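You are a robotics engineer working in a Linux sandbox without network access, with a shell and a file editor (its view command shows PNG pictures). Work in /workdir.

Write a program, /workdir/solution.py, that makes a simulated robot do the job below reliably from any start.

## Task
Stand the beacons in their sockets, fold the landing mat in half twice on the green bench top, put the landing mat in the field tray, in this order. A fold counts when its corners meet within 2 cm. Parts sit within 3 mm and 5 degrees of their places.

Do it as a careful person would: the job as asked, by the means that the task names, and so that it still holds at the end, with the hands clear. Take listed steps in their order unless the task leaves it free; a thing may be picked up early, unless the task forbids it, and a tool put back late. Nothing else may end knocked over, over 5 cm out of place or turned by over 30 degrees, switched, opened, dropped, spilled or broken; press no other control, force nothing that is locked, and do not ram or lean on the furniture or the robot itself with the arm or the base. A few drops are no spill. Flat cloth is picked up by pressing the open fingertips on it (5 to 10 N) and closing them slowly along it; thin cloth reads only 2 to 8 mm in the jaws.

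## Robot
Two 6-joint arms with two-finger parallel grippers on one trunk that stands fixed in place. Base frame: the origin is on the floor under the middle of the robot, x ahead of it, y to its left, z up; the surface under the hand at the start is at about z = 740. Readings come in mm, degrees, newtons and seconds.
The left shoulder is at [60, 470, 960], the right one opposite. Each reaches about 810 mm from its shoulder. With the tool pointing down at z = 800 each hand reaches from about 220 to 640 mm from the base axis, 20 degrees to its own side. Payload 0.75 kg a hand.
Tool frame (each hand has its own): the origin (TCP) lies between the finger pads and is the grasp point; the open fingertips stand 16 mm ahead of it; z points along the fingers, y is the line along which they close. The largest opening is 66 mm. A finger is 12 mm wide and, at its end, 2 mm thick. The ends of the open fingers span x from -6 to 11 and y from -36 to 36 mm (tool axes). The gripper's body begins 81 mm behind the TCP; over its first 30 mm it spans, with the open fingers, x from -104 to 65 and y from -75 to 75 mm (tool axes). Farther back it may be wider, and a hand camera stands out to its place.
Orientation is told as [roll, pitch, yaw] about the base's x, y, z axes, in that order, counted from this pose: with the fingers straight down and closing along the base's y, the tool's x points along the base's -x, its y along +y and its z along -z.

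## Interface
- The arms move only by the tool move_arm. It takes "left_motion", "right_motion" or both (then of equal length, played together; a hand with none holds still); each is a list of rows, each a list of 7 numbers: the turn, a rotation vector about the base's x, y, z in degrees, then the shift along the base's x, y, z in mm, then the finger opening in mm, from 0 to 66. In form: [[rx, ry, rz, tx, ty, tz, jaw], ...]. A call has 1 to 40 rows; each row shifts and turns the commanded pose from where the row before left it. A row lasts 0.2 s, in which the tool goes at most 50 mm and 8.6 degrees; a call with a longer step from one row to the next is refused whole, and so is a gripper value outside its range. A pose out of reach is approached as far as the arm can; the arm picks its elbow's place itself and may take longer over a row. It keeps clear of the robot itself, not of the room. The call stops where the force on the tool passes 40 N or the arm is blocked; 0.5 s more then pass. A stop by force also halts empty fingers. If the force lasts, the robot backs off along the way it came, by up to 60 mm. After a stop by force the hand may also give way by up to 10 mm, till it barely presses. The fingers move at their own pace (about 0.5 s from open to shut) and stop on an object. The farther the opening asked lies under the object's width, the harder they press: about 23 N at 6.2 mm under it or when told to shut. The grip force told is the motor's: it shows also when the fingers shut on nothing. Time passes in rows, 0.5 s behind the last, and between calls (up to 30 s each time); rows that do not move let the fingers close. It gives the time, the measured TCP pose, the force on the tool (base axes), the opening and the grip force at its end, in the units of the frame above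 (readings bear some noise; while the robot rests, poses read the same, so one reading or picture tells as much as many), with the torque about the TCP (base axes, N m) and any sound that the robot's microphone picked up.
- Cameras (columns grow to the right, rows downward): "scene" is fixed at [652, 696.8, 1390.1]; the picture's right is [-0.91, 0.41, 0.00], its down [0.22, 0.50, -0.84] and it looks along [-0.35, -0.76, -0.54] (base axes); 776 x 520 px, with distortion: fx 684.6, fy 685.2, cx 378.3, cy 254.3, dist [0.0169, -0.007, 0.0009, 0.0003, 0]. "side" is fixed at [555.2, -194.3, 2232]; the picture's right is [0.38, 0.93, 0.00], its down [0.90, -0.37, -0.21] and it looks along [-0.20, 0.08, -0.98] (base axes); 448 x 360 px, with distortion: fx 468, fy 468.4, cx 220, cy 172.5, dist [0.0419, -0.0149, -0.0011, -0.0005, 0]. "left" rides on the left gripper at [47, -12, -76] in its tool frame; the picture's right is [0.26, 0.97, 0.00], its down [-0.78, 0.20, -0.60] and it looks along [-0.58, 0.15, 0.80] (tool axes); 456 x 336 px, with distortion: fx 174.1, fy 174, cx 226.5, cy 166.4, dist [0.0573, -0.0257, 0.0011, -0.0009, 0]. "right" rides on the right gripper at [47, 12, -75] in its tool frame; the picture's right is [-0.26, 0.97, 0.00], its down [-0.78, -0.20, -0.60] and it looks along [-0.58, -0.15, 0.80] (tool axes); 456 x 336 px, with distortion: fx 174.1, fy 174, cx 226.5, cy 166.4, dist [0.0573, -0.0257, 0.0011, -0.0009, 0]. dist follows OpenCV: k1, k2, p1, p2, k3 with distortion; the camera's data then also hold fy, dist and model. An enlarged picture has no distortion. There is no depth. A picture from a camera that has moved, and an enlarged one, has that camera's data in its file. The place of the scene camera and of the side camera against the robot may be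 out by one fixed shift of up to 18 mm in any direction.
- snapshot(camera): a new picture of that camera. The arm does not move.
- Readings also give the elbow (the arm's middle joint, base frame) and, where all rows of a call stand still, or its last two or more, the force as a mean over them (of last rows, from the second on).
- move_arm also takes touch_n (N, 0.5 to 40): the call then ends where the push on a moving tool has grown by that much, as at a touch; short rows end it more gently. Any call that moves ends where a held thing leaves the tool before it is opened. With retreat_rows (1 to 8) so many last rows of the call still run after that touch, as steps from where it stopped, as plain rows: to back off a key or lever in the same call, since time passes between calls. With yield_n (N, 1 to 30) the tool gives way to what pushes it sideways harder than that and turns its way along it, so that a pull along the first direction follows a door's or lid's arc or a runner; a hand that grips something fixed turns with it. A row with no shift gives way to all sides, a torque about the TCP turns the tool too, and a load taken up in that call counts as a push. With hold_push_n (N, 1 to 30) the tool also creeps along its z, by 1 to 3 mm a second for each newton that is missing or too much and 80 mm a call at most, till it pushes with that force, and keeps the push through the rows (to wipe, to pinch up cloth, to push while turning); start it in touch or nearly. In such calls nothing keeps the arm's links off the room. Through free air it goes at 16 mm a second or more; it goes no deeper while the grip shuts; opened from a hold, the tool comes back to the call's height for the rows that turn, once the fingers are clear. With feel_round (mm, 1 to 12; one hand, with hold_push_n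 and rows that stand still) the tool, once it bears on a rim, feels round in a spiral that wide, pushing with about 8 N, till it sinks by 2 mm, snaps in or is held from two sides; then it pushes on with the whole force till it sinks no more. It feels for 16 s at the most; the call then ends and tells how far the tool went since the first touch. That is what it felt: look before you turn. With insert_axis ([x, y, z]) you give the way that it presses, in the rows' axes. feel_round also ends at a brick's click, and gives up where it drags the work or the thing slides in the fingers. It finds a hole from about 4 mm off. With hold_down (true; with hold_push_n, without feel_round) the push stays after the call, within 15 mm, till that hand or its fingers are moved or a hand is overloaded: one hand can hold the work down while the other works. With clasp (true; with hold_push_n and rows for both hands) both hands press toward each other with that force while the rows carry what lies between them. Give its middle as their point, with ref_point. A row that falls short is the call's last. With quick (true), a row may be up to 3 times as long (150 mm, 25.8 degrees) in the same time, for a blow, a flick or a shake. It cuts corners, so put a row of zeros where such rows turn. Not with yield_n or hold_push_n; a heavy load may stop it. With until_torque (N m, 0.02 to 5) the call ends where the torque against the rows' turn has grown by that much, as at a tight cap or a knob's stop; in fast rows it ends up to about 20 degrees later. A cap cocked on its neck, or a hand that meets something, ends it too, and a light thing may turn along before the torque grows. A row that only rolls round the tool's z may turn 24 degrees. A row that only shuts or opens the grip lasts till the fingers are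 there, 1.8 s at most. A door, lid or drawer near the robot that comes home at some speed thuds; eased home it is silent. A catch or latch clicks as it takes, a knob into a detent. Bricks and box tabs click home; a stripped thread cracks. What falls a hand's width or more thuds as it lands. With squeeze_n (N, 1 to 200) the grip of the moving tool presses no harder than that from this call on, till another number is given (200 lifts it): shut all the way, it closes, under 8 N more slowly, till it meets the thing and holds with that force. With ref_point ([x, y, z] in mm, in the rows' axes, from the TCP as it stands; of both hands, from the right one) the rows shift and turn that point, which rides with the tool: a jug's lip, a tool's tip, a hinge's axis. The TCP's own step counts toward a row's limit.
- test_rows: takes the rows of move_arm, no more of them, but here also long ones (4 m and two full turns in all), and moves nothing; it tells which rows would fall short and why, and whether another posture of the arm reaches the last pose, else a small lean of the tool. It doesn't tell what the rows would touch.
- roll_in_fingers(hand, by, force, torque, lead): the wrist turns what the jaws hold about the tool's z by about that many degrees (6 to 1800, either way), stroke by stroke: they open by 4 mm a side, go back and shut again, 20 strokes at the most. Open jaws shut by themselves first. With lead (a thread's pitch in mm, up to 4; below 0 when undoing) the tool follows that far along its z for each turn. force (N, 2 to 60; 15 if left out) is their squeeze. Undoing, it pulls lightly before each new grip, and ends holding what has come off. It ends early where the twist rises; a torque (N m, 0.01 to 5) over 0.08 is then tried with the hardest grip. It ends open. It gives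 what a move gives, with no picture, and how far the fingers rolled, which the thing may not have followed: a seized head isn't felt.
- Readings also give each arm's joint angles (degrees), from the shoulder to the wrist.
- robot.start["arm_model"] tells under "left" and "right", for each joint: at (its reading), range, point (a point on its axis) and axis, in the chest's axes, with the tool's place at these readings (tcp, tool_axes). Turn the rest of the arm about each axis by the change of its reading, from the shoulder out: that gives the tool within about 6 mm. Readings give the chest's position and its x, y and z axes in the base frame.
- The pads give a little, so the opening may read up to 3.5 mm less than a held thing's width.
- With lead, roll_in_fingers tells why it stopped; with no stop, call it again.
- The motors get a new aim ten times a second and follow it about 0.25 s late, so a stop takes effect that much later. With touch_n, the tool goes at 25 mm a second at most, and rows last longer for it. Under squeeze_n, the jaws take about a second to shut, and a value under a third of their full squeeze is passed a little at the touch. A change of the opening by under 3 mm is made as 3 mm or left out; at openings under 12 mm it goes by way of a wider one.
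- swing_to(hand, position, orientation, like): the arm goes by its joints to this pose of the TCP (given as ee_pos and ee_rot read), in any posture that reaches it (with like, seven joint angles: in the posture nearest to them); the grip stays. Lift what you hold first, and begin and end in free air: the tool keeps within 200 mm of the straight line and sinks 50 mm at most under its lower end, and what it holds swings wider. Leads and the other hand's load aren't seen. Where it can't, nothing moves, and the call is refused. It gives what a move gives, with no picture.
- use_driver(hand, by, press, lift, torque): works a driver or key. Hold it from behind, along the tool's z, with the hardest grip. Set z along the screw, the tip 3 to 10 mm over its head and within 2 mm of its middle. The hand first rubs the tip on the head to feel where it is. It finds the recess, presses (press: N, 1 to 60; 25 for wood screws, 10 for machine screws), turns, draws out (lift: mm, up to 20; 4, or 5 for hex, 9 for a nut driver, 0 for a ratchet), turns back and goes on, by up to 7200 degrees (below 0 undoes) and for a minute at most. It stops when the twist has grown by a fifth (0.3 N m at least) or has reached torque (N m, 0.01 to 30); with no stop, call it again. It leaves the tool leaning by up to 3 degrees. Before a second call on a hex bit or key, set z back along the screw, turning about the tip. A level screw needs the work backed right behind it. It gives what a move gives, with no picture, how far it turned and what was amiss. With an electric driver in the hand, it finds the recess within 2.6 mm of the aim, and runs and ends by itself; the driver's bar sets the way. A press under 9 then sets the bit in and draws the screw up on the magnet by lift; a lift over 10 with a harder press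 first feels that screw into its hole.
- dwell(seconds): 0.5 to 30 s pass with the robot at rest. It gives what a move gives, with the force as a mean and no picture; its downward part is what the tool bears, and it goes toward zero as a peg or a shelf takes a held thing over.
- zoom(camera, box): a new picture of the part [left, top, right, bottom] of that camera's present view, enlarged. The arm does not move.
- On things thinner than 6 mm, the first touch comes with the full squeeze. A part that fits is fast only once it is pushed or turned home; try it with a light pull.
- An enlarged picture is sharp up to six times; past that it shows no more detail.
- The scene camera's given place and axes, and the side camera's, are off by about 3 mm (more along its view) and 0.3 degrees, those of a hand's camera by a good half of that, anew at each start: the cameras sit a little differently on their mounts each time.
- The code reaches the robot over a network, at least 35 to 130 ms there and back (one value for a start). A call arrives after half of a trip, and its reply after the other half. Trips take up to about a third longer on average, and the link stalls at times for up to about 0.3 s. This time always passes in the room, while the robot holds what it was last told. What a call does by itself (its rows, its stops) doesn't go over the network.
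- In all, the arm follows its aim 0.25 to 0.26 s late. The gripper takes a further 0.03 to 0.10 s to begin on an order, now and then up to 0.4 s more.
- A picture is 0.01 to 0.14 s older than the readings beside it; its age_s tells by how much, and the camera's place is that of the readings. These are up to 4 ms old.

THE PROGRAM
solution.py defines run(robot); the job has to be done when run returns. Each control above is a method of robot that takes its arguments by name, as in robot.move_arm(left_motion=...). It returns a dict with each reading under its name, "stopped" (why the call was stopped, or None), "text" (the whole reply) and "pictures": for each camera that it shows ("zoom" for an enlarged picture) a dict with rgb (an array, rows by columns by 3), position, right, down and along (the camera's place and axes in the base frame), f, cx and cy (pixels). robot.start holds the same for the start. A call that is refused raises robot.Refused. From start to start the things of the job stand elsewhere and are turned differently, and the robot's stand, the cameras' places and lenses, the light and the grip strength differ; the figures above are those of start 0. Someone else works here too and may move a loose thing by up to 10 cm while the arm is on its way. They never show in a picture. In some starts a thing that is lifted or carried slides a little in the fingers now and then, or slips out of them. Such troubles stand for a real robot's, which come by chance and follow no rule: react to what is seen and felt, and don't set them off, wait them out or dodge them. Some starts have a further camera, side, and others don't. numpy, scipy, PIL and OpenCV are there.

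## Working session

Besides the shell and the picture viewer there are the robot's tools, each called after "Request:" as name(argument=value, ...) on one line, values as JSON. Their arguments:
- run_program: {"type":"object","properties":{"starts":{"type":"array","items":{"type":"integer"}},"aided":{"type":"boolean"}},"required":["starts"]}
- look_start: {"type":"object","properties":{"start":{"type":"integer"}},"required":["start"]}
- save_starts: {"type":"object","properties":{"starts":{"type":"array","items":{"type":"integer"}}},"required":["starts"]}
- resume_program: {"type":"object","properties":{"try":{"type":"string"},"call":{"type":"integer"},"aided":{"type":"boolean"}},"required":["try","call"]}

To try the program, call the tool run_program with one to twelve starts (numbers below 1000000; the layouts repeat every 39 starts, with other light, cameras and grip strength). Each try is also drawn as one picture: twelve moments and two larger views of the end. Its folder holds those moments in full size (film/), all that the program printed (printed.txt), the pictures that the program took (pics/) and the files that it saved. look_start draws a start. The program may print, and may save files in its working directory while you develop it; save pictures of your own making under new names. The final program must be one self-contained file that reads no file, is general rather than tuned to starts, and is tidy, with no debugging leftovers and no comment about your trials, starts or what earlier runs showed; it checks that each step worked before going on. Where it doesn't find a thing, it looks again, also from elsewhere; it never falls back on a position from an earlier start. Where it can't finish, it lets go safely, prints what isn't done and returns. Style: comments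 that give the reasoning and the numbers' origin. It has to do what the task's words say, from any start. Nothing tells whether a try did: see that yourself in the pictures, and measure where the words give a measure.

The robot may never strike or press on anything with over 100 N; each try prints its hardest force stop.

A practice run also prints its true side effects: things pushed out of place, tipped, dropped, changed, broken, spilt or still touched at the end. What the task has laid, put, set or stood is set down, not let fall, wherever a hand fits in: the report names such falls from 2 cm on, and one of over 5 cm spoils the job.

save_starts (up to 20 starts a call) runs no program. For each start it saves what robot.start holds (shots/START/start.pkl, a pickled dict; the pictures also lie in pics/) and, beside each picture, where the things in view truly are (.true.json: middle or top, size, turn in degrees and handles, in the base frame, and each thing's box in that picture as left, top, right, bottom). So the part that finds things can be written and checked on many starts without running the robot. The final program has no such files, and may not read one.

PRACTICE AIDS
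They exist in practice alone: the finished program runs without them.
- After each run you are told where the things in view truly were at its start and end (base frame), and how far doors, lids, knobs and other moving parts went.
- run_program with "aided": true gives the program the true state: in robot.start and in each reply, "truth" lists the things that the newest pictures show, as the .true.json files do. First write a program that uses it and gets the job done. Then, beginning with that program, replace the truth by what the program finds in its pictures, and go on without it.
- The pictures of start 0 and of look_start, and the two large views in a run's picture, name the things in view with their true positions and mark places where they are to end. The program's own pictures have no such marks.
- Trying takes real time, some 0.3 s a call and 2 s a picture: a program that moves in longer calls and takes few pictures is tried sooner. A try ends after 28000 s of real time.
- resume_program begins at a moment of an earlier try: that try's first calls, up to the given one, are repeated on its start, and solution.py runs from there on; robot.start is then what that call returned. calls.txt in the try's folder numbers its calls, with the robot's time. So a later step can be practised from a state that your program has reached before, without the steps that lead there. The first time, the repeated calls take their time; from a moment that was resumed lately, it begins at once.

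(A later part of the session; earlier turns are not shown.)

```bash
cd /workdir && cat src/30_rig.py src/35_room.py src/25_mat.py src/05_dev.py
```

```text
# ---------------------------------------------------------------- the robot

SIDES = ("left", "right")
OUTWARD = {"left": 1, "right": -1}
LOST = "the held thing left the tool"      # two reasons for which the robot ends a call
SHORT = "out of reach"


class Trouble(Exception):
    """A step did not work; the text says which."""


class Rig:
    """The arms and cameras. Poses given to it and taken from it are true poses in the frame of
    the main fixed camera; it keeps, for each hand, how far the readings lie from those."""

    def __init__(self, robot):
        self.robot = robot
        self.readings = robot.start
        pictures = robot.start["pictures"]
        if "scene" not in pictures: pictures = {n: robot.snapshot(camera=n)["pictures"][n] for n in ("side", "scene")}  #DEV
        if "clock" not in robot.start: self.readings = robot.dwell(seconds=0.5)  #DEV
        self.fixed = {name: View(pictures[name]) for name in ("side", "scene") if name in pictures}
        self.fixed_fits = {}
        self.jaw = dict.fromkeys(SIDES, WIDE)
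        self.error = {side: Pose(np.zeros(3), np.eye(3)) for side in SIDES}
        self.located = dict.fromkeys(SIDES, False)

    def read_pose(self, side):
        R = Rotation.from_euler("xyz", self.readings[side + "_ee_rot"], degrees=True).as_matrix() @ FINGERS_DOWN
        return Pose(np.array(self.readings[side + "_ee_pos"], float), R)

    def pose(self, side):
        read, error = self.read_pose(side), self.error[side]
        return Pose(read.p + error.p, error.R @ read.R)

    def tips(self, side):
        pose = self.pose(side)
        return pose.p + TIP * pose.R[:, 2]

    def opening(self, side):
        return self.readings[side + "_opening"]

    def play(self, rows, **options):
        """One call of move_arm with rows of (turn, shift, jaw) for each hand; returns why it ended early."""
        motions = {side + "_motion": [[*map(float, w), *map(float, d), float(jaw)] for w, d, jaw in some]
                   for side, some in rows.items()}
        self.readings = self.robot.move_arm(**motions, **options)
        for side, some in rows.items():
            self.jaw[side] = some[-1][2]
        log_move(self, rows, options)  #DEV
        return self.readings["stopped"] or next((why for why in (LOST, SHORT) if why in self.readings["text"]), None)

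    def follow(self, paths, step=40.0, jaws=None, again=0, **options):
        """Move the hands together through lists of poses, `step` mm a row at the most. Rows are
        reckoned from the measured pose, so the joints' lag does not pile up. A pose out of reach
        ends the robot's call; the path then goes on with the next one. In free air the path may
        be taken up `again` after a stop: a stretched arm's force reading jumps now and then."""
        last = {side: self.pose(side) for side in paths}
        rows, leg_of_row = {side: [] for side in paths}, []
        jaws = {**self.jaw, **(jaws or {})}
        for number, goals in enumerate(zip(*paths.values())):
            legs = {side: (turn_vector(goal.R @ last[side].R.T), goal.p - last[side].p)
                    for side, goal in zip(paths, goals)}
            count = int(max(max(norm(w) / 8.0, norm(d) / step) for w, d in legs.values())) + 1
            for side, (w, d) in legs.items():
                rows[side] += [(w / count, d / count, jaws[side])] * count
            leg_of_row += [number] * count
            last = dict(zip(paths, goals))
        for first in range(0, len(leg_of_row), 40):
            why = self.play({side: some[first:first + 40] for side, some in rows.items()}, **options)
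            if why == SHORT or why and again:
                row = re.search(r"row (\d+)", self.readings["text"])
                leg = leg_of_row[min(first + (int(row.group(1)) if row else 40), len(leg_of_row)) - 1]
                rest = {side: path[leg + (why == SHORT):] for side, path in paths.items()}
                return self.follow(rest, step, jaws, again - (why != SHORT), **options)
            if why:
                return why
        return None

    def go(self, goals, **options):
        return self.follow({side: [goal] for side, goal in goals.items()}, **options)

    def go_apart(self, goals, **options):
        """Both hands to new poses, well apart while they turn."""
        wide = {side: np.array([0.0, 90.0 * OUTWARD[side], 0.0]) for side in SIDES}
        return self.follow({side: [self.pose(side).shifted(wide[side]), goal.shifted(wide[side]), goal]
                            for side, goal in goals.items()}, step=48.0, **options)

    def settle(self, goals, within=1.5, degrees=0.5, tries=3):
        """Joint friction leaves the tool short of its aim; repeating the rest closes in on it."""
        for _ in range(tries):
            off = {side: goal for side, goal in goals.items()
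                   if norm(goal.p - self.pose(side).p) > within
                   or norm(turn_vector(goal.R @ self.pose(side).R.T)) > degrees}
            if not off or self.go(off):
                break

    def set_jaws(self, jaws, **options):
        return self.play({side: [(np.zeros(3), np.zeros(3), jaw)] for side, jaw in jaws.items()}, **options)

    def hold_still(self, sides, rows, **options):
        return self.play({side: [(np.zeros(3), np.zeros(3), self.jaw[side])] * rows for side in sides}, **options)

    def rise(self, sides, height, step=25.0):
        """Straight up until the fingertips are that high over the bench. After a press the command
        lies up to 30 mm under the tool, and a call ends when something comes off the fingers, so
        one move may not get there."""
        goals = {side: self.pose(side).shifted((BENCH + height - self.tips(side)[2]) * UP) for side in sides}
        for _ in range(4):
            low = {side: goal for side, goal in goals.items() if self.pose(side).p[2] < goal.p[2] - 3 - height / 8}
            if not low:
                break
            self.go(low, step=step)

    def lift(self, sides, by, step=25.0):
        self.rise(sides, min(self.tips(side)[2] for side in sides) - BENCH + by, step)

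    def park(self, sides=SIDES):
        """Straight up, then out beside the shoulders, where the arms hide nothing on the bench."""
        for _ in range(3):
            paths = {}
            for side in sides:
                now, out = self.pose(side), np.sign(SHOULDER[side][1])
                goal = Pose(np.array([235.0, 625.0 * out, 1050.0]), tool_axes(0))
                if norm(goal.p - now.p) > 40:
                    up = now.shifted(UP * max(0.0, 900.0 - now.p[2]))
                    via = Pose(np.array([340.0, 420.0 * out, 1030.0]), goal.R) if now.p[1] * out < 420 else goal
                    paths[side] = [up, via, goal]
            if paths:
                self.follow(paths, step=48.0)

    def balls(self, sides=SIDES):
        return np.vstack([arm_balls(side, self.pose(side)) for side in sides])

    def fixed_view(self, name, around=None):
        """A new picture from a fixed camera, enlarged on the points `around` if given."""
        if around is None:
            reply = self.robot.snapshot(camera=name)
            view = View(reply["pictures"][name], name)
        else:
            whole = self.fixed[name]
            uv = np.clip(whole.project(around), 0, whole.size)
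            half = np.clip((np.ptp(uv, axis=0) / whole.size).max(), 1 / 6, 1) * whole.size / 2
            middle = np.clip((uv.min(0) + uv.max(0)) / 2, half, whole.size - half)
            reply = self.robot.zoom(camera=name, box=[int(x) for x in (*(middle - half), *(middle + half))])
            view = View(reply["pictures"]["zoom"], name)
        log_truth(reply)  #DEV
        if name in self.fixed_fits:
            fit = self.fixed_fits[name]
            view.correct(turn(fit.turn), fit.shift, view.eye)
        view.blind = arm_shadow(view, self.balls())
        return view

    def hand_view(self, side, marks=None, load=None):
        """A new picture from a hand's camera, and the fit that places it among the marks. A good
        fit renews the hand's error: readings are off by up to 6 degrees and, with the fixed
        camera's own shift, 20 mm; from pose to pose that changes by about 1.5 degrees and 4 mm."""
        reply = self.robot.snapshot(camera=side)
        view = View(reply["pictures"][side], side)
        log_truth(reply)  #DEV
        read, error = self.read_pose(side), self.error[side]
        shadow = finger_shadow(view, read, self.opening(side))
        view.correct(error.R, error.p, read.p)
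        view.blind = shadow | arm_shadow(view, self.balls([s for s in SIDES if s != side]))
        if marks is None:
            return view, None
        if load is not None:
            view.blind |= shadow_of(view, load)
        pivot, doubt = read.p + error.p, (1.5, 4.0) if self.located[side] else (4.0, 10.0)
        fit = locate(view, marks, pivot, doubt)
        if fit.met.sum() < 0.6 * fit.in_sight.sum():     # perhaps caught on the wrong edges
            others = [locate(view, marks, pivot, doubt, first=first) for first in doubt[0] * np.r_[np.eye(3), -np.eye(3)]]
            fit = max([fit] + others, key=lambda f: f.met.sum())
        good = fit.met.sum() >= max(20, 0.3 * fit.in_sight.sum())
        if good:
            view.correct(turn(fit.turn), fit.shift, pivot)
            self.error[side] = Pose(error.p + fit.shift, turn(fit.turn) @ error.R)
            self.located[side] = True
        log_fit(self, side + ('' if good else '_BAD'), view, marks, fit)  #DEV
        return view, fit if good else None


# ---------------------------------------------------------------- what lies where

def box(low, high, z=BENCH):
    return np.array([(x, y, z) for x in (low[0], high[0]) for y in (low[1], high[1])], float)


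class Room:
    """What the cameras last showed of the bench, the tray, the beacons and the mat."""

    def __init__(self, rig):
        self.rig = rig
        self.main = next(iter(rig.fixed))
        self.bench = self.cloth = np.zeros((0, 7))
        self.tray, self.beacons = None, []

    @property
    def marks(self):
        return np.vstack([self.bench, self.cloth] + ([self.tray.marks()] if self.tray else []))

    def forget_mat(self):
        """Once the mat has been touched, its old edges would mislead the hands' cameras."""
        self.cloth = self.cloth[:0]

    def survey(self):
        rig = self.rig
        rig.park()
        whole = rig.fixed_view(self.main)
        self.bench = bench_marks(whole)
        self.cloth = edge_marks(whole, ORANGE, 9.0)
        for name in rig.fixed:
            if name != self.main:
                other = rig.fixed_view(name)
                rig.fixed_fits[name] = locate(other, self.marks, other.eye, (0.5, 15.0), (20, 12, 8, 5, 4))
                other.correct(turn(rig.fixed_fits[name].turn), rig.fixed_fits[name].shift, other.eye)  #DEV
                log_fit(rig, name, other, self.marks, rig.fixed_fits[name])  #DEV
        self.look_at_tray()

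    def views_of(self, low, high, marks):
        """Pictures of a part of the bench, one after another for as long as more are asked for:
        from the fixed cameras, then from the right hand held high over it."""
        for name in self.rig.fixed:
            yield self.rig.fixed_view(name, box(low, high))
        for y in (-480.0, -250.0):
            self.rig.go({"right": Pose(np.array([340.0, y, 1040.0]), tool_axes(0, -15))}, step=48.0)
            yield self.rig.hand_view("right", marks)[0]

    def look_at_tray(self):
        low, high = (150, -800), (600, -150)
        for view in self.views_of(low, high, np.vstack([self.bench, self.cloth])):
            tray = find_tray(view, low, high)
            if tray and view.name in self.rig.fixed:
                view = self.rig.fixed_view(view.name, box(tray.middle - 200, tray.middle + 160))
            tray = tray and fit_tray(view, tray)
            if tray:
                self.tray = tray
                say('tray', view.name, rnd(tray.origin, 1), rnd(heading_of(tray.ahead), 1))  #DEV
                return
        raise Trouble("the field tray was not found")

    def look_at_beacons(self):
        self.beacons = []
        for view in self.views_of((170, -800), (800, 100), self.marks):
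            for foot in find_domes(view):
                if all(norm(foot - other) > 30 for other in self.beacons):
                    fitted = fit_dome(view, foot + 4 * UP * self.tray.covers(foot), 0.5)
                    self.beacons.append(foot if fitted is None else fitted)
            if len(self.beacons) >= 3:
                break
        say('beacons', rnd(self.beacons))  #DEV

    def free_spot(self, near):
        """The place on bare bench, 55 mm from everything, that is nearest to `near`."""
        low, high = near - 200, near + 200
        plan = Plan([self.rig.fixed_view(name, box(low, high)) for name in self.rig.fixed], low, high)
        spots = np.argwhere(morph(plan.masks[GREEN] | ~plan.known, cv2.MORPH_ERODE, 55))[:, ::-1] + plan.low
        spots = spots[(spots[:, 0] > 280) & ~self.tray.covers(spots, 55)]
        return at_height(spots[norm(spots - near).argmin()] if len(spots) else near, BENCH)

    def look_at_mat(self, low=(150, -250), high=(800, 600)):
        views = [self.rig.fixed_view(name, box(low, high)) for name in self.rig.fixed]
        self.cloth = edge_marks(views[0], ORANGE, 9.0)
        mat = Mat(Plan(views, low, high))
        if mat.outline is not None: save_plan('mat', mat.plan, [mat.outline], [c.tip for c in mat.corners()]); say('mat', rnd([c.tip for c in mat.corners()]), 'area %.2f' % (mat.area / MAT**2), mat.whole)  #DEV
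        return mat


# ---------------------------------------------------------------- the mat in a plan

MAT = 360.0      # the mat's side and the width of its dark hem, measured in enlarged pictures
HEM = 8.0


class Corner(NamedTuple):
    """A corner of the mat's outline: its tip and the directions of its two edges. Seen from the
    tip, `port` is the edge on the left."""
    tip: np.ndarray
    port: np.ndarray
    starboard: np.ndarray

    @property
    def inward(self):
        return unit(self.port + self.starboard)


class Mat:
    """The mat's outline in a plan: the largest orange patch with its print and its hem."""

    def __init__(self, plan):
        self.plan = plan
        self.outline = None
        count, labels, stats, _ = cv2.connectedComponentsWithStats(
            morph(morph(plan.masks[ORANGE], cv2.MORPH_OPEN, 1), cv2.MORPH_CLOSE, 12).astype(np.uint8))
        if count < 2 or stats[1:, cv2.CC_STAT_AREA].max() < 2000:
            return
        cloth = labels == 1 + stats[1:, cv2.CC_STAT_AREA].argmax()
        # At a square corner the hem reaches 1.4 times its width beyond the orange.
        hem = morph(cloth, cv2.MORPH_DILATE, int(1.5 * HEM) + 2) & ~plan.masks[GREEN] & ~plan.masks[AMBER] & plan.known
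        rim = max(cv2.findContours(morph(cloth | hem, cv2.MORPH_OPEN, 1).astype(np.uint8), cv2.RETR_EXTERNAL,
                                   cv2.CHAIN_APPROX_NONE)[0], key=cv2.contourArea)
        if cv2.contourArea(rim, True) < 0:
            rim = rim[::-1]
        self.mask = cv2.fillPoly(np.zeros(cloth.shape, np.uint8), [rim], 1) > 0
        self.outline = rim[:, 0] + plan.low     # counterclockwise
        self.area = float(self.mask.sum())
        self.middle = np.argwhere(self.mask).mean(0)[::-1] + plan.low
        self.whole = not (morph(self.mask, cv2.MORPH_DILATE, 4) & ~plan.known).any()

    def corners(self):
        """The four corners of the largest quadrilateral in the outline, counterclockwise."""
        hull = np.sort(cv2.convexHull(self.outline.astype(np.float32), returnPoints=False)[:, 0])
        points = self.outline[hull]
        best, picked = -1.0, None
        for i in range(len(points)):
            for j in range(i + 2, len(points)):
                height = (points - points[i]) @ left_of(points[j] - points[i])
                if np.ptp(height) > best:
                    best, picked = np.ptp(height), (i, j, height.argmin(), height.argmax())
        return [self.corner_at(hull[k]) for k in sorted(picked)]

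    def corner_at(self, index):
        n = len(self.outline)
        tip = self.outline[index]
        edges = []
        for sense in (-1, 1):
            run = self.outline[(index + sense * np.arange(1, 70)) % n]
            run = run[(norm(run - tip) > 6) & (norm(run - tip) < 50)]
            edges.append(unit(run.mean(0) - tip) if len(run) else unit(self.middle - tip))
        return Corner(tip.astype(float), *edges)
import pickle, os, time, re
DEV = dict(calls=0, n=0, truth=None, quiet=False)
def rnd(v, k=0):
    import numpy as np
    v = np.round(np.asarray(v, float), k)
    return (v.astype(int) if k == 0 else v).tolist()
def say(*a):
    with open('log.txt', 'a') as f: print(*a, file=f)
def log_move(rig, rows, options):
    r = rig.readings; out = []
    for h in rows:
        P = rig.pose(h); e = Rotation.from_matrix(P.R @ FINGERS_DOWN).as_euler('xyz', degrees=True)
        out.append(('%s %s %s F%s o%.1f g%.0f' % (h[0], rnd(P.p, 1), rnd(e, 1), rnd(r[h + '_force']), r[h + '_opening'], r[h + '_finger_force'])).replace(', ', ','))
    DEV['calls'] += 1
    n = len(next(iter(rows.values())))
    if r['clock'] - DEV.get('clock', 0) < 0.2 * n + 0.3 or 'short' in r['text'] or 'left the' in r['text']: say('  TEXT', n, 'rows:', ' / '.join(l for l in r['text'].splitlines() if not re.match(r'(left_|right_|chest|clock)', l))[:400])
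    DEV['clock'] = r['clock']
    say(' %d t=%.0f' % (DEV['calls'], r['clock']), ' | '.join(out), ' '.join(k for k in options if k != 'insert_axis'), (r['stopped'] or '')[:110], r.get('sound') or '')
def log_truth(reply):
    DEV['calls'] += 1
    t = reply.get('truth')
    if t:
        t = t['things'] if isinstance(t, dict) else t
        DEV['truth'] = t
        for m in t:
            if m['name'] == 'landing mat' and m['own_corners'] != DEV.get('mat'):
                DEV['mat'] = m['own_corners']; say('  TRUE mat', rnd(m['own_corners']), 'top', m['top_z'], 'open', m['lies_open'])
def log_fit(rig, side, view, marks, fit):
    say(('  fit d%d %s %s %s sd%s %d/%d' % (DEV['n'] + 1, side, rnd(fit.turn, 1), rnd(fit.shift), rnd(fit.spread[:3], 1) + rnd(fit.spread[3:]), fit.met.sum(), fit.in_sight.sum())).replace(', ', ','))
    im = view.rgb.copy(); uv = marks_in_picture(view, marks)[1]
    for (u, v), ok in zip(uv[fit.in_sight], fit.met[fit.in_sight]): cv2.circle(im, (int(round(u)), int(round(v))), 1, (0, 0, 255) if ok else (255, 0, 255), -1)
    save('fit_' + side, im)
def save(name, im):
    DEV['n'] += 1
    cv2.imwrite('d%03d_%s.png' % (DEV['n'], name), np.clip(im, 0, 255).astype(np.uint8)[..., ::-1])
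def save_plan(name, plan, lines=(), dots=()):
    im = np.clip(plan.rgb, 0, 255).astype(np.uint8)
    for l in lines: cv2.polylines(im, [np.round(np.asarray(l) - plan.low).astype(np.int32)], False, (0, 255, 255), 1)
    for d in dots: cv2.circle(im, tuple(int(x) for x in np.round(np.asarray(d)[:2] - plan.low)), 3, (255, 0, 255), -1)
    save(name, im.transpose(1, 0, 2)[::-1, ::-1])
def log_dome(view, foot, uv, offset):
    if norm(foot - view.eye) > 400: return
    say('  dome d%d' % (DEV['n'] + 1), rnd(foot, 1), 'n', len(offset), 'rms %.2f' % np.sqrt(np.mean(offset**2)))
    if DEV['quiet']: return
    im = cv2.resize(view.rgb, None, fx=2, fy=2, interpolation=cv2.INTER_CUBIC)
    cv2.polylines(im, [np.round(silhouette(view, foot + BEACON) * 2 + 0.5).astype(np.int32)], True, (0, 255, 255), 1)
    for u, v in uv: cv2.circle(im, (int(round(2 * u + .5)), int(round(2 * v + .5))), 1, (0, 0, 255), -1)
    save('dome', im)
def own():
    """True corners in the program's frame."""
    t = np.array(DEV['mat'], float); (y0, d0), (y1, d1) = DEV['frame']
    t[:, :2] += d0 + np.outer((t[:, 1] - y0) / (y1 - y0), d1 - d0); t[:, 2] -= 740
    return t
def set_frame(room, mat):
    ty = min((-445, -495, -545), key=lambda y: abs(y - room.tray.origin[1])); c0 = np.array(DEV['mat'][0][:2])
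    seen = min((c.tip for c in mat.corners()), key=lambda p: np.linalg.norm(p - c0)); d0 = room.tray.origin - [273, ty]
    DEV['frame'] = (ty, d0), (c0[1], (seen - c0 + d0) / 2 if np.linalg.norm(seen - c0 - d0) < 14 else d0); say('frame', rnd(d0), rnd(seen - c0))
def keep(tag, rig, views, **extra):
    DEV['k'] = DEV.get('k', 0) + 1
    d = dict(views=[{k: v for k, v in w.__dict__.items() if k not in ('smooth', 'masks', 'levels')} for w in views], own=own() if 'frame' in DEV and 'mat' in DEV else None,
             tips={s: rig.tips(s) for s in SIDES}, R={s: rig.pose(s).R for s in SIDES}, **extra)
    pickle.dump(d, open('k%02d_%s.pkl' % (DEV['k'], tag), 'wb'))
def spread(t): return max(np.linalg.norm(p - q) for p in t for q in t)
def opened(): return [m for m in DEV['truth'] if m['name'] == 'landing mat'][0]['lies_open']
def dev_state(rig, tag, low=None, high=None, hands=()):
    views = [rig.fixed_view(n, box(low, high)) for n in rig.fixed] if low is not None else []
    views += [rig.hand_view(s)[0] for s in hands]
    if not views: views = [rig.fixed_view(next(iter(rig.fixed)))]
    keep(tag, rig, views); t = own()
    say(tag, rnd(t), 'tips', rnd([rig.tips(s) - [0, 0, 740] for s in SIDES]), 'far %d' % norm(t[2] - t[3]), 'open', opened())
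def report(tag):
    t = own(); say(tag, rnd(t - [*t[:, :2].mean(0), 0]), 'at', rnd(t[:, :2].mean(0)), 'spread', rnd(spread(t)), 'flat', rnd(spread(t[:, :2])), 'open', opened())
LAY = {0: [235, 317], 1: [301, 219], 2: [263, 219], 3: [249, 216], 4: [242, 228], 5: [283, 242], 6: [208, 274], 7: [300, 297], 8: [257, 231], 9: [269, 239], 10: [345, 335], 11: [281, 293], 12: [201, 255], 13: [211, 231], 14: [307, 235], 15: [272, 247], 16: [251, 296], 17: [324, 262], 18: [315, 384], 19: [282, 221], 20: [311, 267], 21: [257, 369], 22: [222, 349], 23: [212, 223], 24: [341, 282], 25: [266, 253], 26: [334, 302], 27: [250, 227], 28: [202, 240], 29: [334, 375], 30: [252, 274], 31: [259, 214], 32: [218, 221], 33: [268, 329], 34: [344, 340], 35: [261, 271], 36: [222, 293], 37: [350, 337], 38: [238, 198]}
def which(robot):
    t = robot.start['truth']; t = t['things'] if isinstance(t, dict) else t
    c = np.array([m for m in t if m['name'] == 'landing mat'][0]['own_corners'])[0, :2]
    return min(LAY, key=lambda k: norm(c - LAY[k]))
def brief(rig, tag, side):
    rig.hand_view(side); t = own(); say('  ' + tag, rnd(t - [*rig.tips(side)[:2], 0]), 'tips', rnd(rig.tips(side) - [0, 0, 740]), 'spread', rnd(spread(t)))
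```

```bash
cd /workdir && cat src/10_geometry.py
```

```text
import copy
import itertools
import re
from functools import cached_property
from typing import NamedTuple

import cv2
import numpy as np
from scipy.spatial.transform import Rotation

# Lengths are in mm, angles in degrees, forces in N; places are in the base frame.
BENCH = 740.0            # height of the bench top, from the task
TIP = 16.0               # the fingertips stand this far ahead of the TCP
WIDE = 66.0              # largest opening
UPPER_ARM, FOREARM, WRIST = 305.8, 300.0, 199.7   # link lengths, from the arm model
SHOULDER = {"left": np.array([60.0, 470.0, 960.0]), "right": np.array([60.0, -470.0, 960.0])}
STAND_FRONT, STAND_TOP = 173.0, 846.0             # the robot's own stand, triangulated in pictures
FINGERS_DOWN = np.diag([-1.0, 1.0, -1.0])         # tool axes at roll = pitch = yaw = 0
UP = np.array([0.0, 0.0, 1.0])


class Pose(NamedTuple):
    """Place of a TCP and the tool's axes (as columns)."""
    p: np.ndarray
    R: np.ndarray

    def shifted(self, by):
        return Pose(self.p + by, self.R)


def unit(v):
    v = np.asarray(v, float)
    return v / max(np.linalg.norm(v), 1e-9)


def norm(v):
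    return np.linalg.norm(v, axis=-1)


def at_height(xy, z):
    return np.array([xy[0], xy[1], z], float)


def way(angle):
    """Level unit vector (x, y) of a heading."""
    return np.array([np.cos(np.radians(angle)), np.sin(np.radians(angle))])


def heading_of(v):
    return float(np.degrees(np.arctan2(v[1], v[0])))


def wrap(angle):
    return (angle + 180.0) % 360.0 - 180.0


def left_of(v):
    """The (x, y) vector or vectors turned a quarter turn to the left."""
    return np.stack([-v[..., 1], v[..., 0]], -1)


def turn(vector):
    return Rotation.from_rotvec(vector, degrees=True).as_matrix()


def turn_vector(R):
    return Rotation.from_matrix(R).as_rotvec(degrees=True)


def tool_axes(heading, lean=0.0):
    """Fingers down, the hand camera looking toward `heading`, the fingertips leaning that way by
    `lean`. The lean is about the closing line, so both fingertips stay at one height."""
    return Rotation.from_euler("yz", [-lean, heading], degrees=True).as_matrix() @ FINGERS_DOWN


def tips_at(point, R):
    """The pose that has the middle between the fingertips at `point`."""
    return Pose(np.asarray(point, float) - TIP * R[:, 2], R)


def reach_to_spare(side, pose):
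    """How much farther out the wrist could go. Joint 2 ends with the upper arm 9 degrees above
    level, which shortens the reach for wrists below that line."""
    d = pose.p - WRIST * pose.R[:, 2] - SHOULDER[side]
    out = np.hypot(d[0], d[1])
    if d[2] > out * np.tan(np.radians(9.0)):
        return UPPER_ARM + FOREARM - np.hypot(out, d[2])
    elbow = UPPER_ARM * way(9.0)
    if out < elbow[0]:
        return FOREARM
    return FOREARM - np.hypot(out - elbow[0], d[2] - elbow[1])


def reaching(side, point, R, sideways=False):
    """The pose with the fingertips at `point` and the axes R, tipped away from the shoulder (or
    only along y) by as little as brings it well within reach."""
    axis = at_height(-left_of(unit((point - SHOULDER[side])[:2] * [not sideways, 1])), 0)
    poses = [tips_at(point, turn(tilt * axis) @ R) for tilt in range(0, 57, 4)]
    return next((pose for pose in poses if reach_to_spare(side, pose) > 20), poses[-1])


# The hand's bulk as boxes in tool axes: finger rail, hand camera, the housing opposite it, wrist.
HAND_BOXES = np.array([[(-35, -76, -125), (30, 76, -81)], [(30, -32, -100), (66, 32, -60)],
                       [(-104, -28, -150), (-35, 28, -81)], [(-40, -45, -230), (40, 45, -125)]], float)
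HAND = np.array([corner for low, high in HAND_BOXES for corner in itertools.product(*zip(low, high))])


def stand_clearance(pose):
    corners = pose.p + HAND @ pose.R.T
    return np.maximum(corners[:, 0] - STAND_FRONT, corners[:, 2] - STAND_TOP).min()


def gap_between(a, b):
    """The gap between two hands, from a grid of points in each to the boxes of the other."""
    grid = np.array(list(itertools.product(np.linspace(0, 1, 6), repeat=3)))
    body = np.vstack([low + (high - low) * grid for low, high in HAND_BOXES])

    def one_way(a, b):
        points = ((a.p + body @ a.R.T - b.p) @ b.R)[:, None]
        return norm(points - np.clip(points, HAND_BOXES[:, 0], HAND_BOXES[:, 1])).min()
    return min(one_way(a, b), one_way(b, a))


def elbow_of(side, pose):
    """The elbow's place (elbow up) for a pose."""
    d = pose.p - WRIST * pose.R[:, 2] - SHOULDER[side]
    out, far = np.hypot(d[0], d[1]), min(norm(d), UPPER_ARM + FOREARM - 1)
    rise = np.arctan2(d[2], out) + np.arccos((UPPER_ARM**2 + far**2 - FOREARM**2) / (2 * UPPER_ARM * far))
    return SHOULDER[side] + UPPER_ARM * at_height(np.cos(rise) * d[:2] / out, np.sin(rise))


def arm_balls(side, pose):
    """Balls (x, y, z, radius) that cover an arm, to tell what it hides from a camera."""
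    wrist, elbow = pose.p - WRIST * pose.R[:, 2], elbow_of(side, pose)
    balls = [(*(a + (b - a) * t), 55.0)
             for a, b in ((SHOULDER[side] - 110 * UP, SHOULDER[side]), (SHOULDER[side], elbow), (elbow, wrist))
             for t in np.linspace(0, 1, 8)]
    hand = [(0, 0, -170, 55), (0, 0, -120, 55), (0, 50, -100, 50), (0, -50, -100, 50), (-75, 0, -120, 55),
            (45, 0, -85, 32), (0, 35, -50, 42), (0, -35, -50, 42), (0, 25, -5, 30), (0, -25, -5, 30)]
    return np.array(balls + [(*(pose.p + pose.R @ ball[:3]), ball[3]) for ball in hand])


def hidden(eye, points, balls):
    """Which points an eye cannot see for the balls or for the robot's stand."""
    d = points - eye
    far = norm(d)
    d = d / far[:, None]
    out = np.zeros(len(points), bool)
    for *middle, radius in balls:
        to = np.array(middle) - eye
        along = d @ to
        out |= (along > 0) & (along < far + radius) & (to @ to - along**2 < radius**2)
    if eye[2] > STAND_TOP:
        crossing = eye[0] + d[:, 0] * (STAND_TOP - eye[2]) / np.minimum(d[:, 2], -1e-6)
        out |= crossing < STAND_FRONT + 4
    return out
```

```bash
cd /workdir && for s in 1 17 3 6 7 20 11 14 16 19 24 33; do echo "== $s"; grep -hE "^(VAR|HANG1|HALF|FOLD1|F1 |F2 holds|  DOWN \[|  SHUT|DRAWN)" runs/041_start$s/log.txt | awk '/DRAWN/{print; exit} {print}' | sed 's/, /,/g' | cut -c1-210; done
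```

```text
== 1
VAR raise=20 inset2=14.0 roll=0 partial=True grip=[1 1] high=58
HANG1 [[234,112,361],[222,-239,330],[258,-207,74],[231,129,117]] tips [[229,102,357],[229,-219,334]] far 339 open 0.08
HALF [[567,112,115],[557,-239,112],[340,-223,2],[375,127,0]] tips [[563,101,113],[563,-225,118]] far 351 open 0.58
F1 [[360,120,3],[336,-220,0],[337,-222,0],[374,128,0]] tips [[241,618,314],[242,-619,304]] far 351 open 0.37
FOLD1 err [-14,-8,3] [-1,2,0] open 0.37
F2 holds [[478,112],[372,119]] [0,-34] gap 28 spare [39,-25] stand 17
  DOWN [[-1,55,0],[-33,-285,0],[-31,-288,0],[13,61,0]] tips [367,70,0] spread 353
  SHUT 3.6 [[-7,20,0],[-42,-258,0],[-36,-265,0],[6,29,0]] tips [368,69,0] spread 298
DRAWN [[385,199,119],[330,-21,0],[328,-24,1],[397,197,108]] tips [[495,186,130],[378,181,142]] far 254 open 0.24
== 17
VAR raise=20 inset2=14.0 roll=36 partial=True grip=[1 1] high=130
HANG1 [[228,116,363],[225,-240,329],[263,-222,54],[250,100,64]] tips [[230,104,358],[230,-223,335]] far 321 open 0.11
HALF [[561,117,118],[561,-242,111],[359,-203,0],[316,81,0]] tips [[560,104,114],[561,-226,117]] far 286 open 0.62
F1 [[349,105,5],[333,-228,3],[334,-234,18],[315,82,0]] tips [[240,617,312],[241,-618,304]] far 316 open 0.41
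FOLD1 err [34,23,5] [-1,6,-15] open 0.41
F2 holds [[453,102],[329,80]] [-4,-18] gap 25 spare [39,20] stand 18
  DOWN [[17,43,8],[0,-290,4],[-2,-294,20],[-15,22,0]] tips [334,66,0] spread 338
  SHUT 1.8 [[16,50,8],[2,-273,5],[2,-277,21],[-9,10,0]] tips [335,66,0] spread 327
DRAWN [[359,213,127],[341,-65,1],[347,-72,18],[335,184,112]] tips [[468,172,129],[338,173,110]] far 272 open 0.32
== 3
VAR raise=20 inset2=32.0 roll=0 partial=False grip=[1 1] high=130
HANG1 [[232,119,362],[213,-224,330],[254,-212,36],[256,126,52]] tips [[228,103,358],[228,-217,335]] far 338 open 0.09
HALF [[564,112,115],[556,-239,112],[306,-247,2],[306,92,5]] tips [[563,100,117],[563,-226,118]] far 338 open 0.71
F1 [[333,89,0],[299,-251,1],[285,-251,0],[327,86,0]] tips [[242,619,312],[238,-617,298]] far 338 open 0.43
FOLD1 err [6,3,0] [14,0,1] open 0.43
F2 holds [[464,83],[357,83]] [-4,-26] gap 21 spare [19,7] stand 14
  DOWN [[-37,40,0],[-72,-300,1],[-88,-300,0],[-41,39,0]] tips [372,53,0] spread 344
  SHUT 1.8 [[-6,26,1],[-75,-271,1],[-93,-272,1],[-16,36,0]] tips [374,52,0] spread 317
DRAWN [[381,198,139],[340,-66,1],[319,-82,2],[440,188,33]] tips [[478,170,127],[386,175,116]] far 297 open 0.32
== 6
VAR raise=0 inset2=14.0 roll=36 partial=False grip=[1 1] high=58
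HANG1 [[232,109,356],[227,-239,343],[269,-236,54],[260,77,43]] tips [[229,102,348],[231,-219,344]] far 313 open 0.09
HALF [[563,110,123],[559,-244,117],[315,-245,0],[340,82,18]] tips [[562,101,116],[561,-224,120]] far 328 open 0.65
F1 [[350,85,11],[318,-250,0],[304,-246,0],[342,80,2]] tips [[239,620,312],[239,-618,300]] far 328 open 0.41
FOLD1 err [8,5,9] [14,-4,0] open 0.41
F2 holds [[466,80],[356,80]] [-4,-26] gap 24 spare [15,12] stand 14
  DOWN [[-9,30,9],[-41,-307,0],[-56,-303,0],[-13,24,0]] tips [359,60,0] spread 339
  SHUT 1.9 [[-29,4,10],[-40,-286,1],[-55,-286,0],[-14,1,1]] tips [361,59,0] spread 291
DRAWN [[342,172,118],[336,-80,1],[320,-78,0],[356,176,108]] tips [[478,158,124],[370,174,106]] far 278 open 0.31
== 7
VAR raise=0 inset2=14.0 roll=0 partial=True grip=[1 1] high=58
HANG1 [[234,113,343],[228,-230,336],[292,-231,90],[256,69,51]] tips [[230,102,343],[232,-217,346]] far 305 open 0.11
HALF [[562,112,115],[556,-237,111],[382,-253,0],[368,62,13]] tips [[561,102,116],[561,-224,118]] far 316 open 0.58
F1 [[377,65,2],[357,-259,1],[350,-267,0],[364,63,8]] tips [[240,615,320],[241,-618,305]] far 331 open 0.36
FOLD1 err [12,1,-6] [7,8,1] open 0.36
F2 holds [[457,80],[378,63]] [-8,-34] gap 14 spare [10,33] stand 26
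  DOWN [[5,19,2],[-22,-307,1],[-29,-316,0],[-6,16,8]] tips [378,48,0] spread 337
  SHUT 2.2 [[6,0,5],[-32,-277,1],[-38,-288,0],[-1,1,0]] tips [382,47,0] spread 291
DRAWN [[390,177,146],[331,-42,1],[326,-53,0],[383,183,143]] tips [[462,171,130],[385,178,141]] far 281 open 0.26
== 20
VAR raise=0 inset2=32.0 roll=36 partial=True grip=[1 1] high=130
HANG1 [[225,109,345],[229,-231,334],[316,-214,89],[247,53,35]] tips [[229,103,345],[232,-219,343]] far 280 open 0.11
HALF [[564,111,117],[551,-235,112],[383,-242,0],[331,70,12]] tips [[562,102,118],[560,-229,120]] far 315 open 0.54
F1 [[358,82,1],[373,-240,9],[383,-253,0],[344,78,12]] tips [[240,613,317],[242,-620,306]] far 332 open 0.36
FOLD1 err [14,4,-11] [-10,13,9] open 0.36
F2 holds [[483,79],[376,80]] [4,-34] gap 22 spare [23,20] stand 24
  DOWN [[-9,28,2],[4,-300,7],[12,-312,0],[-27,20,11]] tips [372,60,0] spread 340
  SHUT 2.2 [[-12,1,0],[-8,-268,6],[-8,-283,0],[-24,2,1]] tips [376,59,0] spread 286
DRAWN [[362,183,139],[377,-45,4],[370,-61,0],[351,185,141]] tips [[499,161,129],[375,179,144]] far 284 open 0.24
== 11
VAR raise=20 inset2=14.0 roll=0 partial=False grip=[1 0] high=130
HANG1 [[224,110,366],[231,-233,335],[292,-190,38],[250,115,46]] tips [[227,103,355],[230,-217,335]] far 307 open 0.13
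HALF [[560,113,123],[558,-239,117],[327,-234,0],[307,97,16]] tips [[561,105,115],[562,-227,118]] far 332 open 0.72
F1 [[314,95,11],[310,-238,0],[296,-235,0],[313,104,2]] tips [[238,615,311],[241,-618,303]] far 340 open 0.43
FOLD1 err [1,-9,9] [14,-3,0] open 0.43
F2 holds [[441,106],[327,102]] [0,-22] gap 15 spare [61,4] stand 7
  DOWN [[-10,14,13],[-21,-320,0],[-37,-317,0],[-15,23,4]] tips [330,84,0] spread 343
  SHUT 1.9 [[-5,-1,17],[-35,-291,3],[-48,-291,0],[-11,-1,10]] tips [331,85,1] spread 294
DRAWN [[323,166,126],[291,-82,1],[279,-79,0],[320,170,120]] tips [[449,162,129],[332,175,114]] far 279 open 0.33
== 14
VAR raise=20 inset2=14.0 roll=36 partial=False grip=[1 0] high=58
HANG1 [[228,109,362],[223,-228,325],[264,-224,43],[248,102,50]] tips [[230,101,357],[231,-218,334]] far 326 open 0.11
HALF [[558,112,118],[554,-234,110],[316,-252,8],[317,76,7]] tips [[561,102,114],[561,-224,120]] far 327 open 0.66
F1 [[346,84,6],[302,-245,1],[289,-251,0],[331,72,10]] tips [[239,617,316],[240,-616,301]] far 325 open 0.43
FOLD1 err [15,12,-4] [13,6,1] open 0.43
F2 holds [[471,68],[345,67]] [0,-18] gap 20 spare [15,20] stand 21
  DOWN [[2,28,0],[-45,-306,1],[-60,-315,0],[-14,15,0]] tips [349,63,0] spread 349
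  SHUT 1.9 [[0,5,0],[-40,-286,1],[-56,-298,0],[-7,-1,0]] tips [350,60,0] spread 308
DRAWN [[365,186,130],[328,-75,1],[323,-102,0],[449,152,20]] tips [[484,148,129],[363,178,128]] far 283 open 0.33
== 16
VAR raise=20 inset2=32.0 roll=0 partial=True grip=[1 0] high=58
HANG1 [[228,112,361],[227,-230,330],[280,-210,70],[250,97,71]] tips [[228,105,355],[228,-219,334]] far 308 open 0.1
HALF [[558,111,119],[558,-234,113],[384,-187,0],[340,81,2]] tips [[560,103,115],[564,-227,119]] far 271 open 0.56
F1 [[355,93,14],[355,-192,3],[381,-194,0],[345,87,2]] tips [[236,615,314],[242,-618,305]] far 282 open 0.37
FOLD1 err [10,6,12] [-26,2,3] open 0.37
F2 holds [[492,76],[379,86]] [0,-34] gap 35 spare [5,3] stand 24
  DOWN [[-26,32,12],[-25,-255,3],[0,-257,0],[-34,24,3]] tips [383,63,0] spread 290
  SHUT 1.9 [[-26,15,5],[-28,-224,7],[-5,-233,0],[-29,14,11]] tips [387,62,0] spread 249
DRAWN [[366,187,136],[365,4,12],[380,-5,0],[365,184,138]] tips [[504,154,126],[397,178,126]] far 234 open 0.24
== 19
VAR raise=0 inset2=14.0 roll=36 partial=True grip=[1 0] high=130
HANG1 [[227,108,355],[229,-232,337],[250,-242,42],[247,94,38]] tips [[231,101,347],[230,-218,345]] far 336 open 0.12
HALF [[561,112,120],[559,-238,111],[293,-248,0],[296,88,4]] tips [[560,104,115],[561,-225,119]] far 336 open 0.74
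F1 [[294,97,1],[299,-244,2],[288,-248,0],[305,94,0]] tips [[241,616,310],[240,-617,299]] far 343 open 0.45
FOLD1 err [-11,3,1] [11,4,2] open 0.45
F2 holds [[435,93],[307,96]] [-4,-14] gap 22 spare [46,9] stand 9
  DOWN [[-15,18,3],[-11,-325,2],[-23,-330,0],[-5,13,0]] tips [311,82,0] spread 348
  SHUT 1.8 [[-10,4,0],[-19,-288,2],[-27,-307,0],[2,20,0]] tips [315,81,0] spread 329
DRAWN [[309,181,124],[310,-80,1],[297,-112,0],[392,185,55]] tips [[436,154,127],[316,177,118]] far 316 open 0.33
== 24
VAR raise=0 inset2=14.0 roll=0 partial=False grip=[1 0] high=130
HANG1 [[228,110,358],[219,-225,342],[273,-238,53],[243,87,40]] tips [[230,102,350],[229,-219,346]] far 326 open 0.11
HALF [[561,116,121],[553,-235,110],[310,-252,1],[309,79,9]] tips [[560,105,113],[561,-226,118]] far 331 open 0.71
F1 [[323,85,14],[318,-246,1],[310,-252,1],[309,81,1]] tips [[238,615,313],[239,-616,301]] far 332 open 0.41
FOLD1 err [14,4,13] [8,6,0] open 0.41
F2 holds [[420,91],[310,71]] [-16,-14] gap 23 spare [24,34] stand 12
  DOWN [[7,21,13],[3,-310,1],[-6,-316,2],[-5,18,1]] tips [315,64,0] spread 337
  SHUT 1.8 [[10,1,17],[-11,-278,1],[-19,-289,1],[3,28,1]] tips [319,65,0] spread 318
DRAWN [[324,168,130],[304,-70,2],[307,-96,0],[387,198,62]] tips [[414,168,129],[314,176,111]] far 310 open 0.29
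== 33
VAR raise=0 inset2=32.0 roll=36 partial=False grip=[1 0] high=58
HANG1 [[225,107,350],[220,-215,326],[264,-238,61],[245,74,51]] tips [[230,99,349],[232,-217,345]] far 313 open 0.12
HALF [[561,112,114],[546,-222,100],[320,-247,0],[338,62,24]] tips [[560,101,113],[560,-226,119]] far 310 open 0.62
F1 [[346,80,6],[325,-235,2],[314,-246,0],[337,67,15]] tips [[240,613,318],[243,-617,303]] far 314 open 0.4
FOLD1 err [9,13,-9] [10,11,3] open 0.4
F2 holds [[469,78],[364,78]] [-4,-30] gap 26 spare [12,17] stand 16
  DOWN [[-28,18,6],[-50,-302,3],[-62,-311,0],[-37,5,15]] tips [377,65,0] spread 331
  SHUT 1.9 [[-17,31,1],[-52,-276,2],[-65,-288,0],[-19,19,0]] tips [383,62,1] spread 322
DRAWN [[370,199,159],[341,-52,2],[327,-65,0],[371,194,142]] tips [[470,155,131],[391,178,135]] far 299 open 0.29
```

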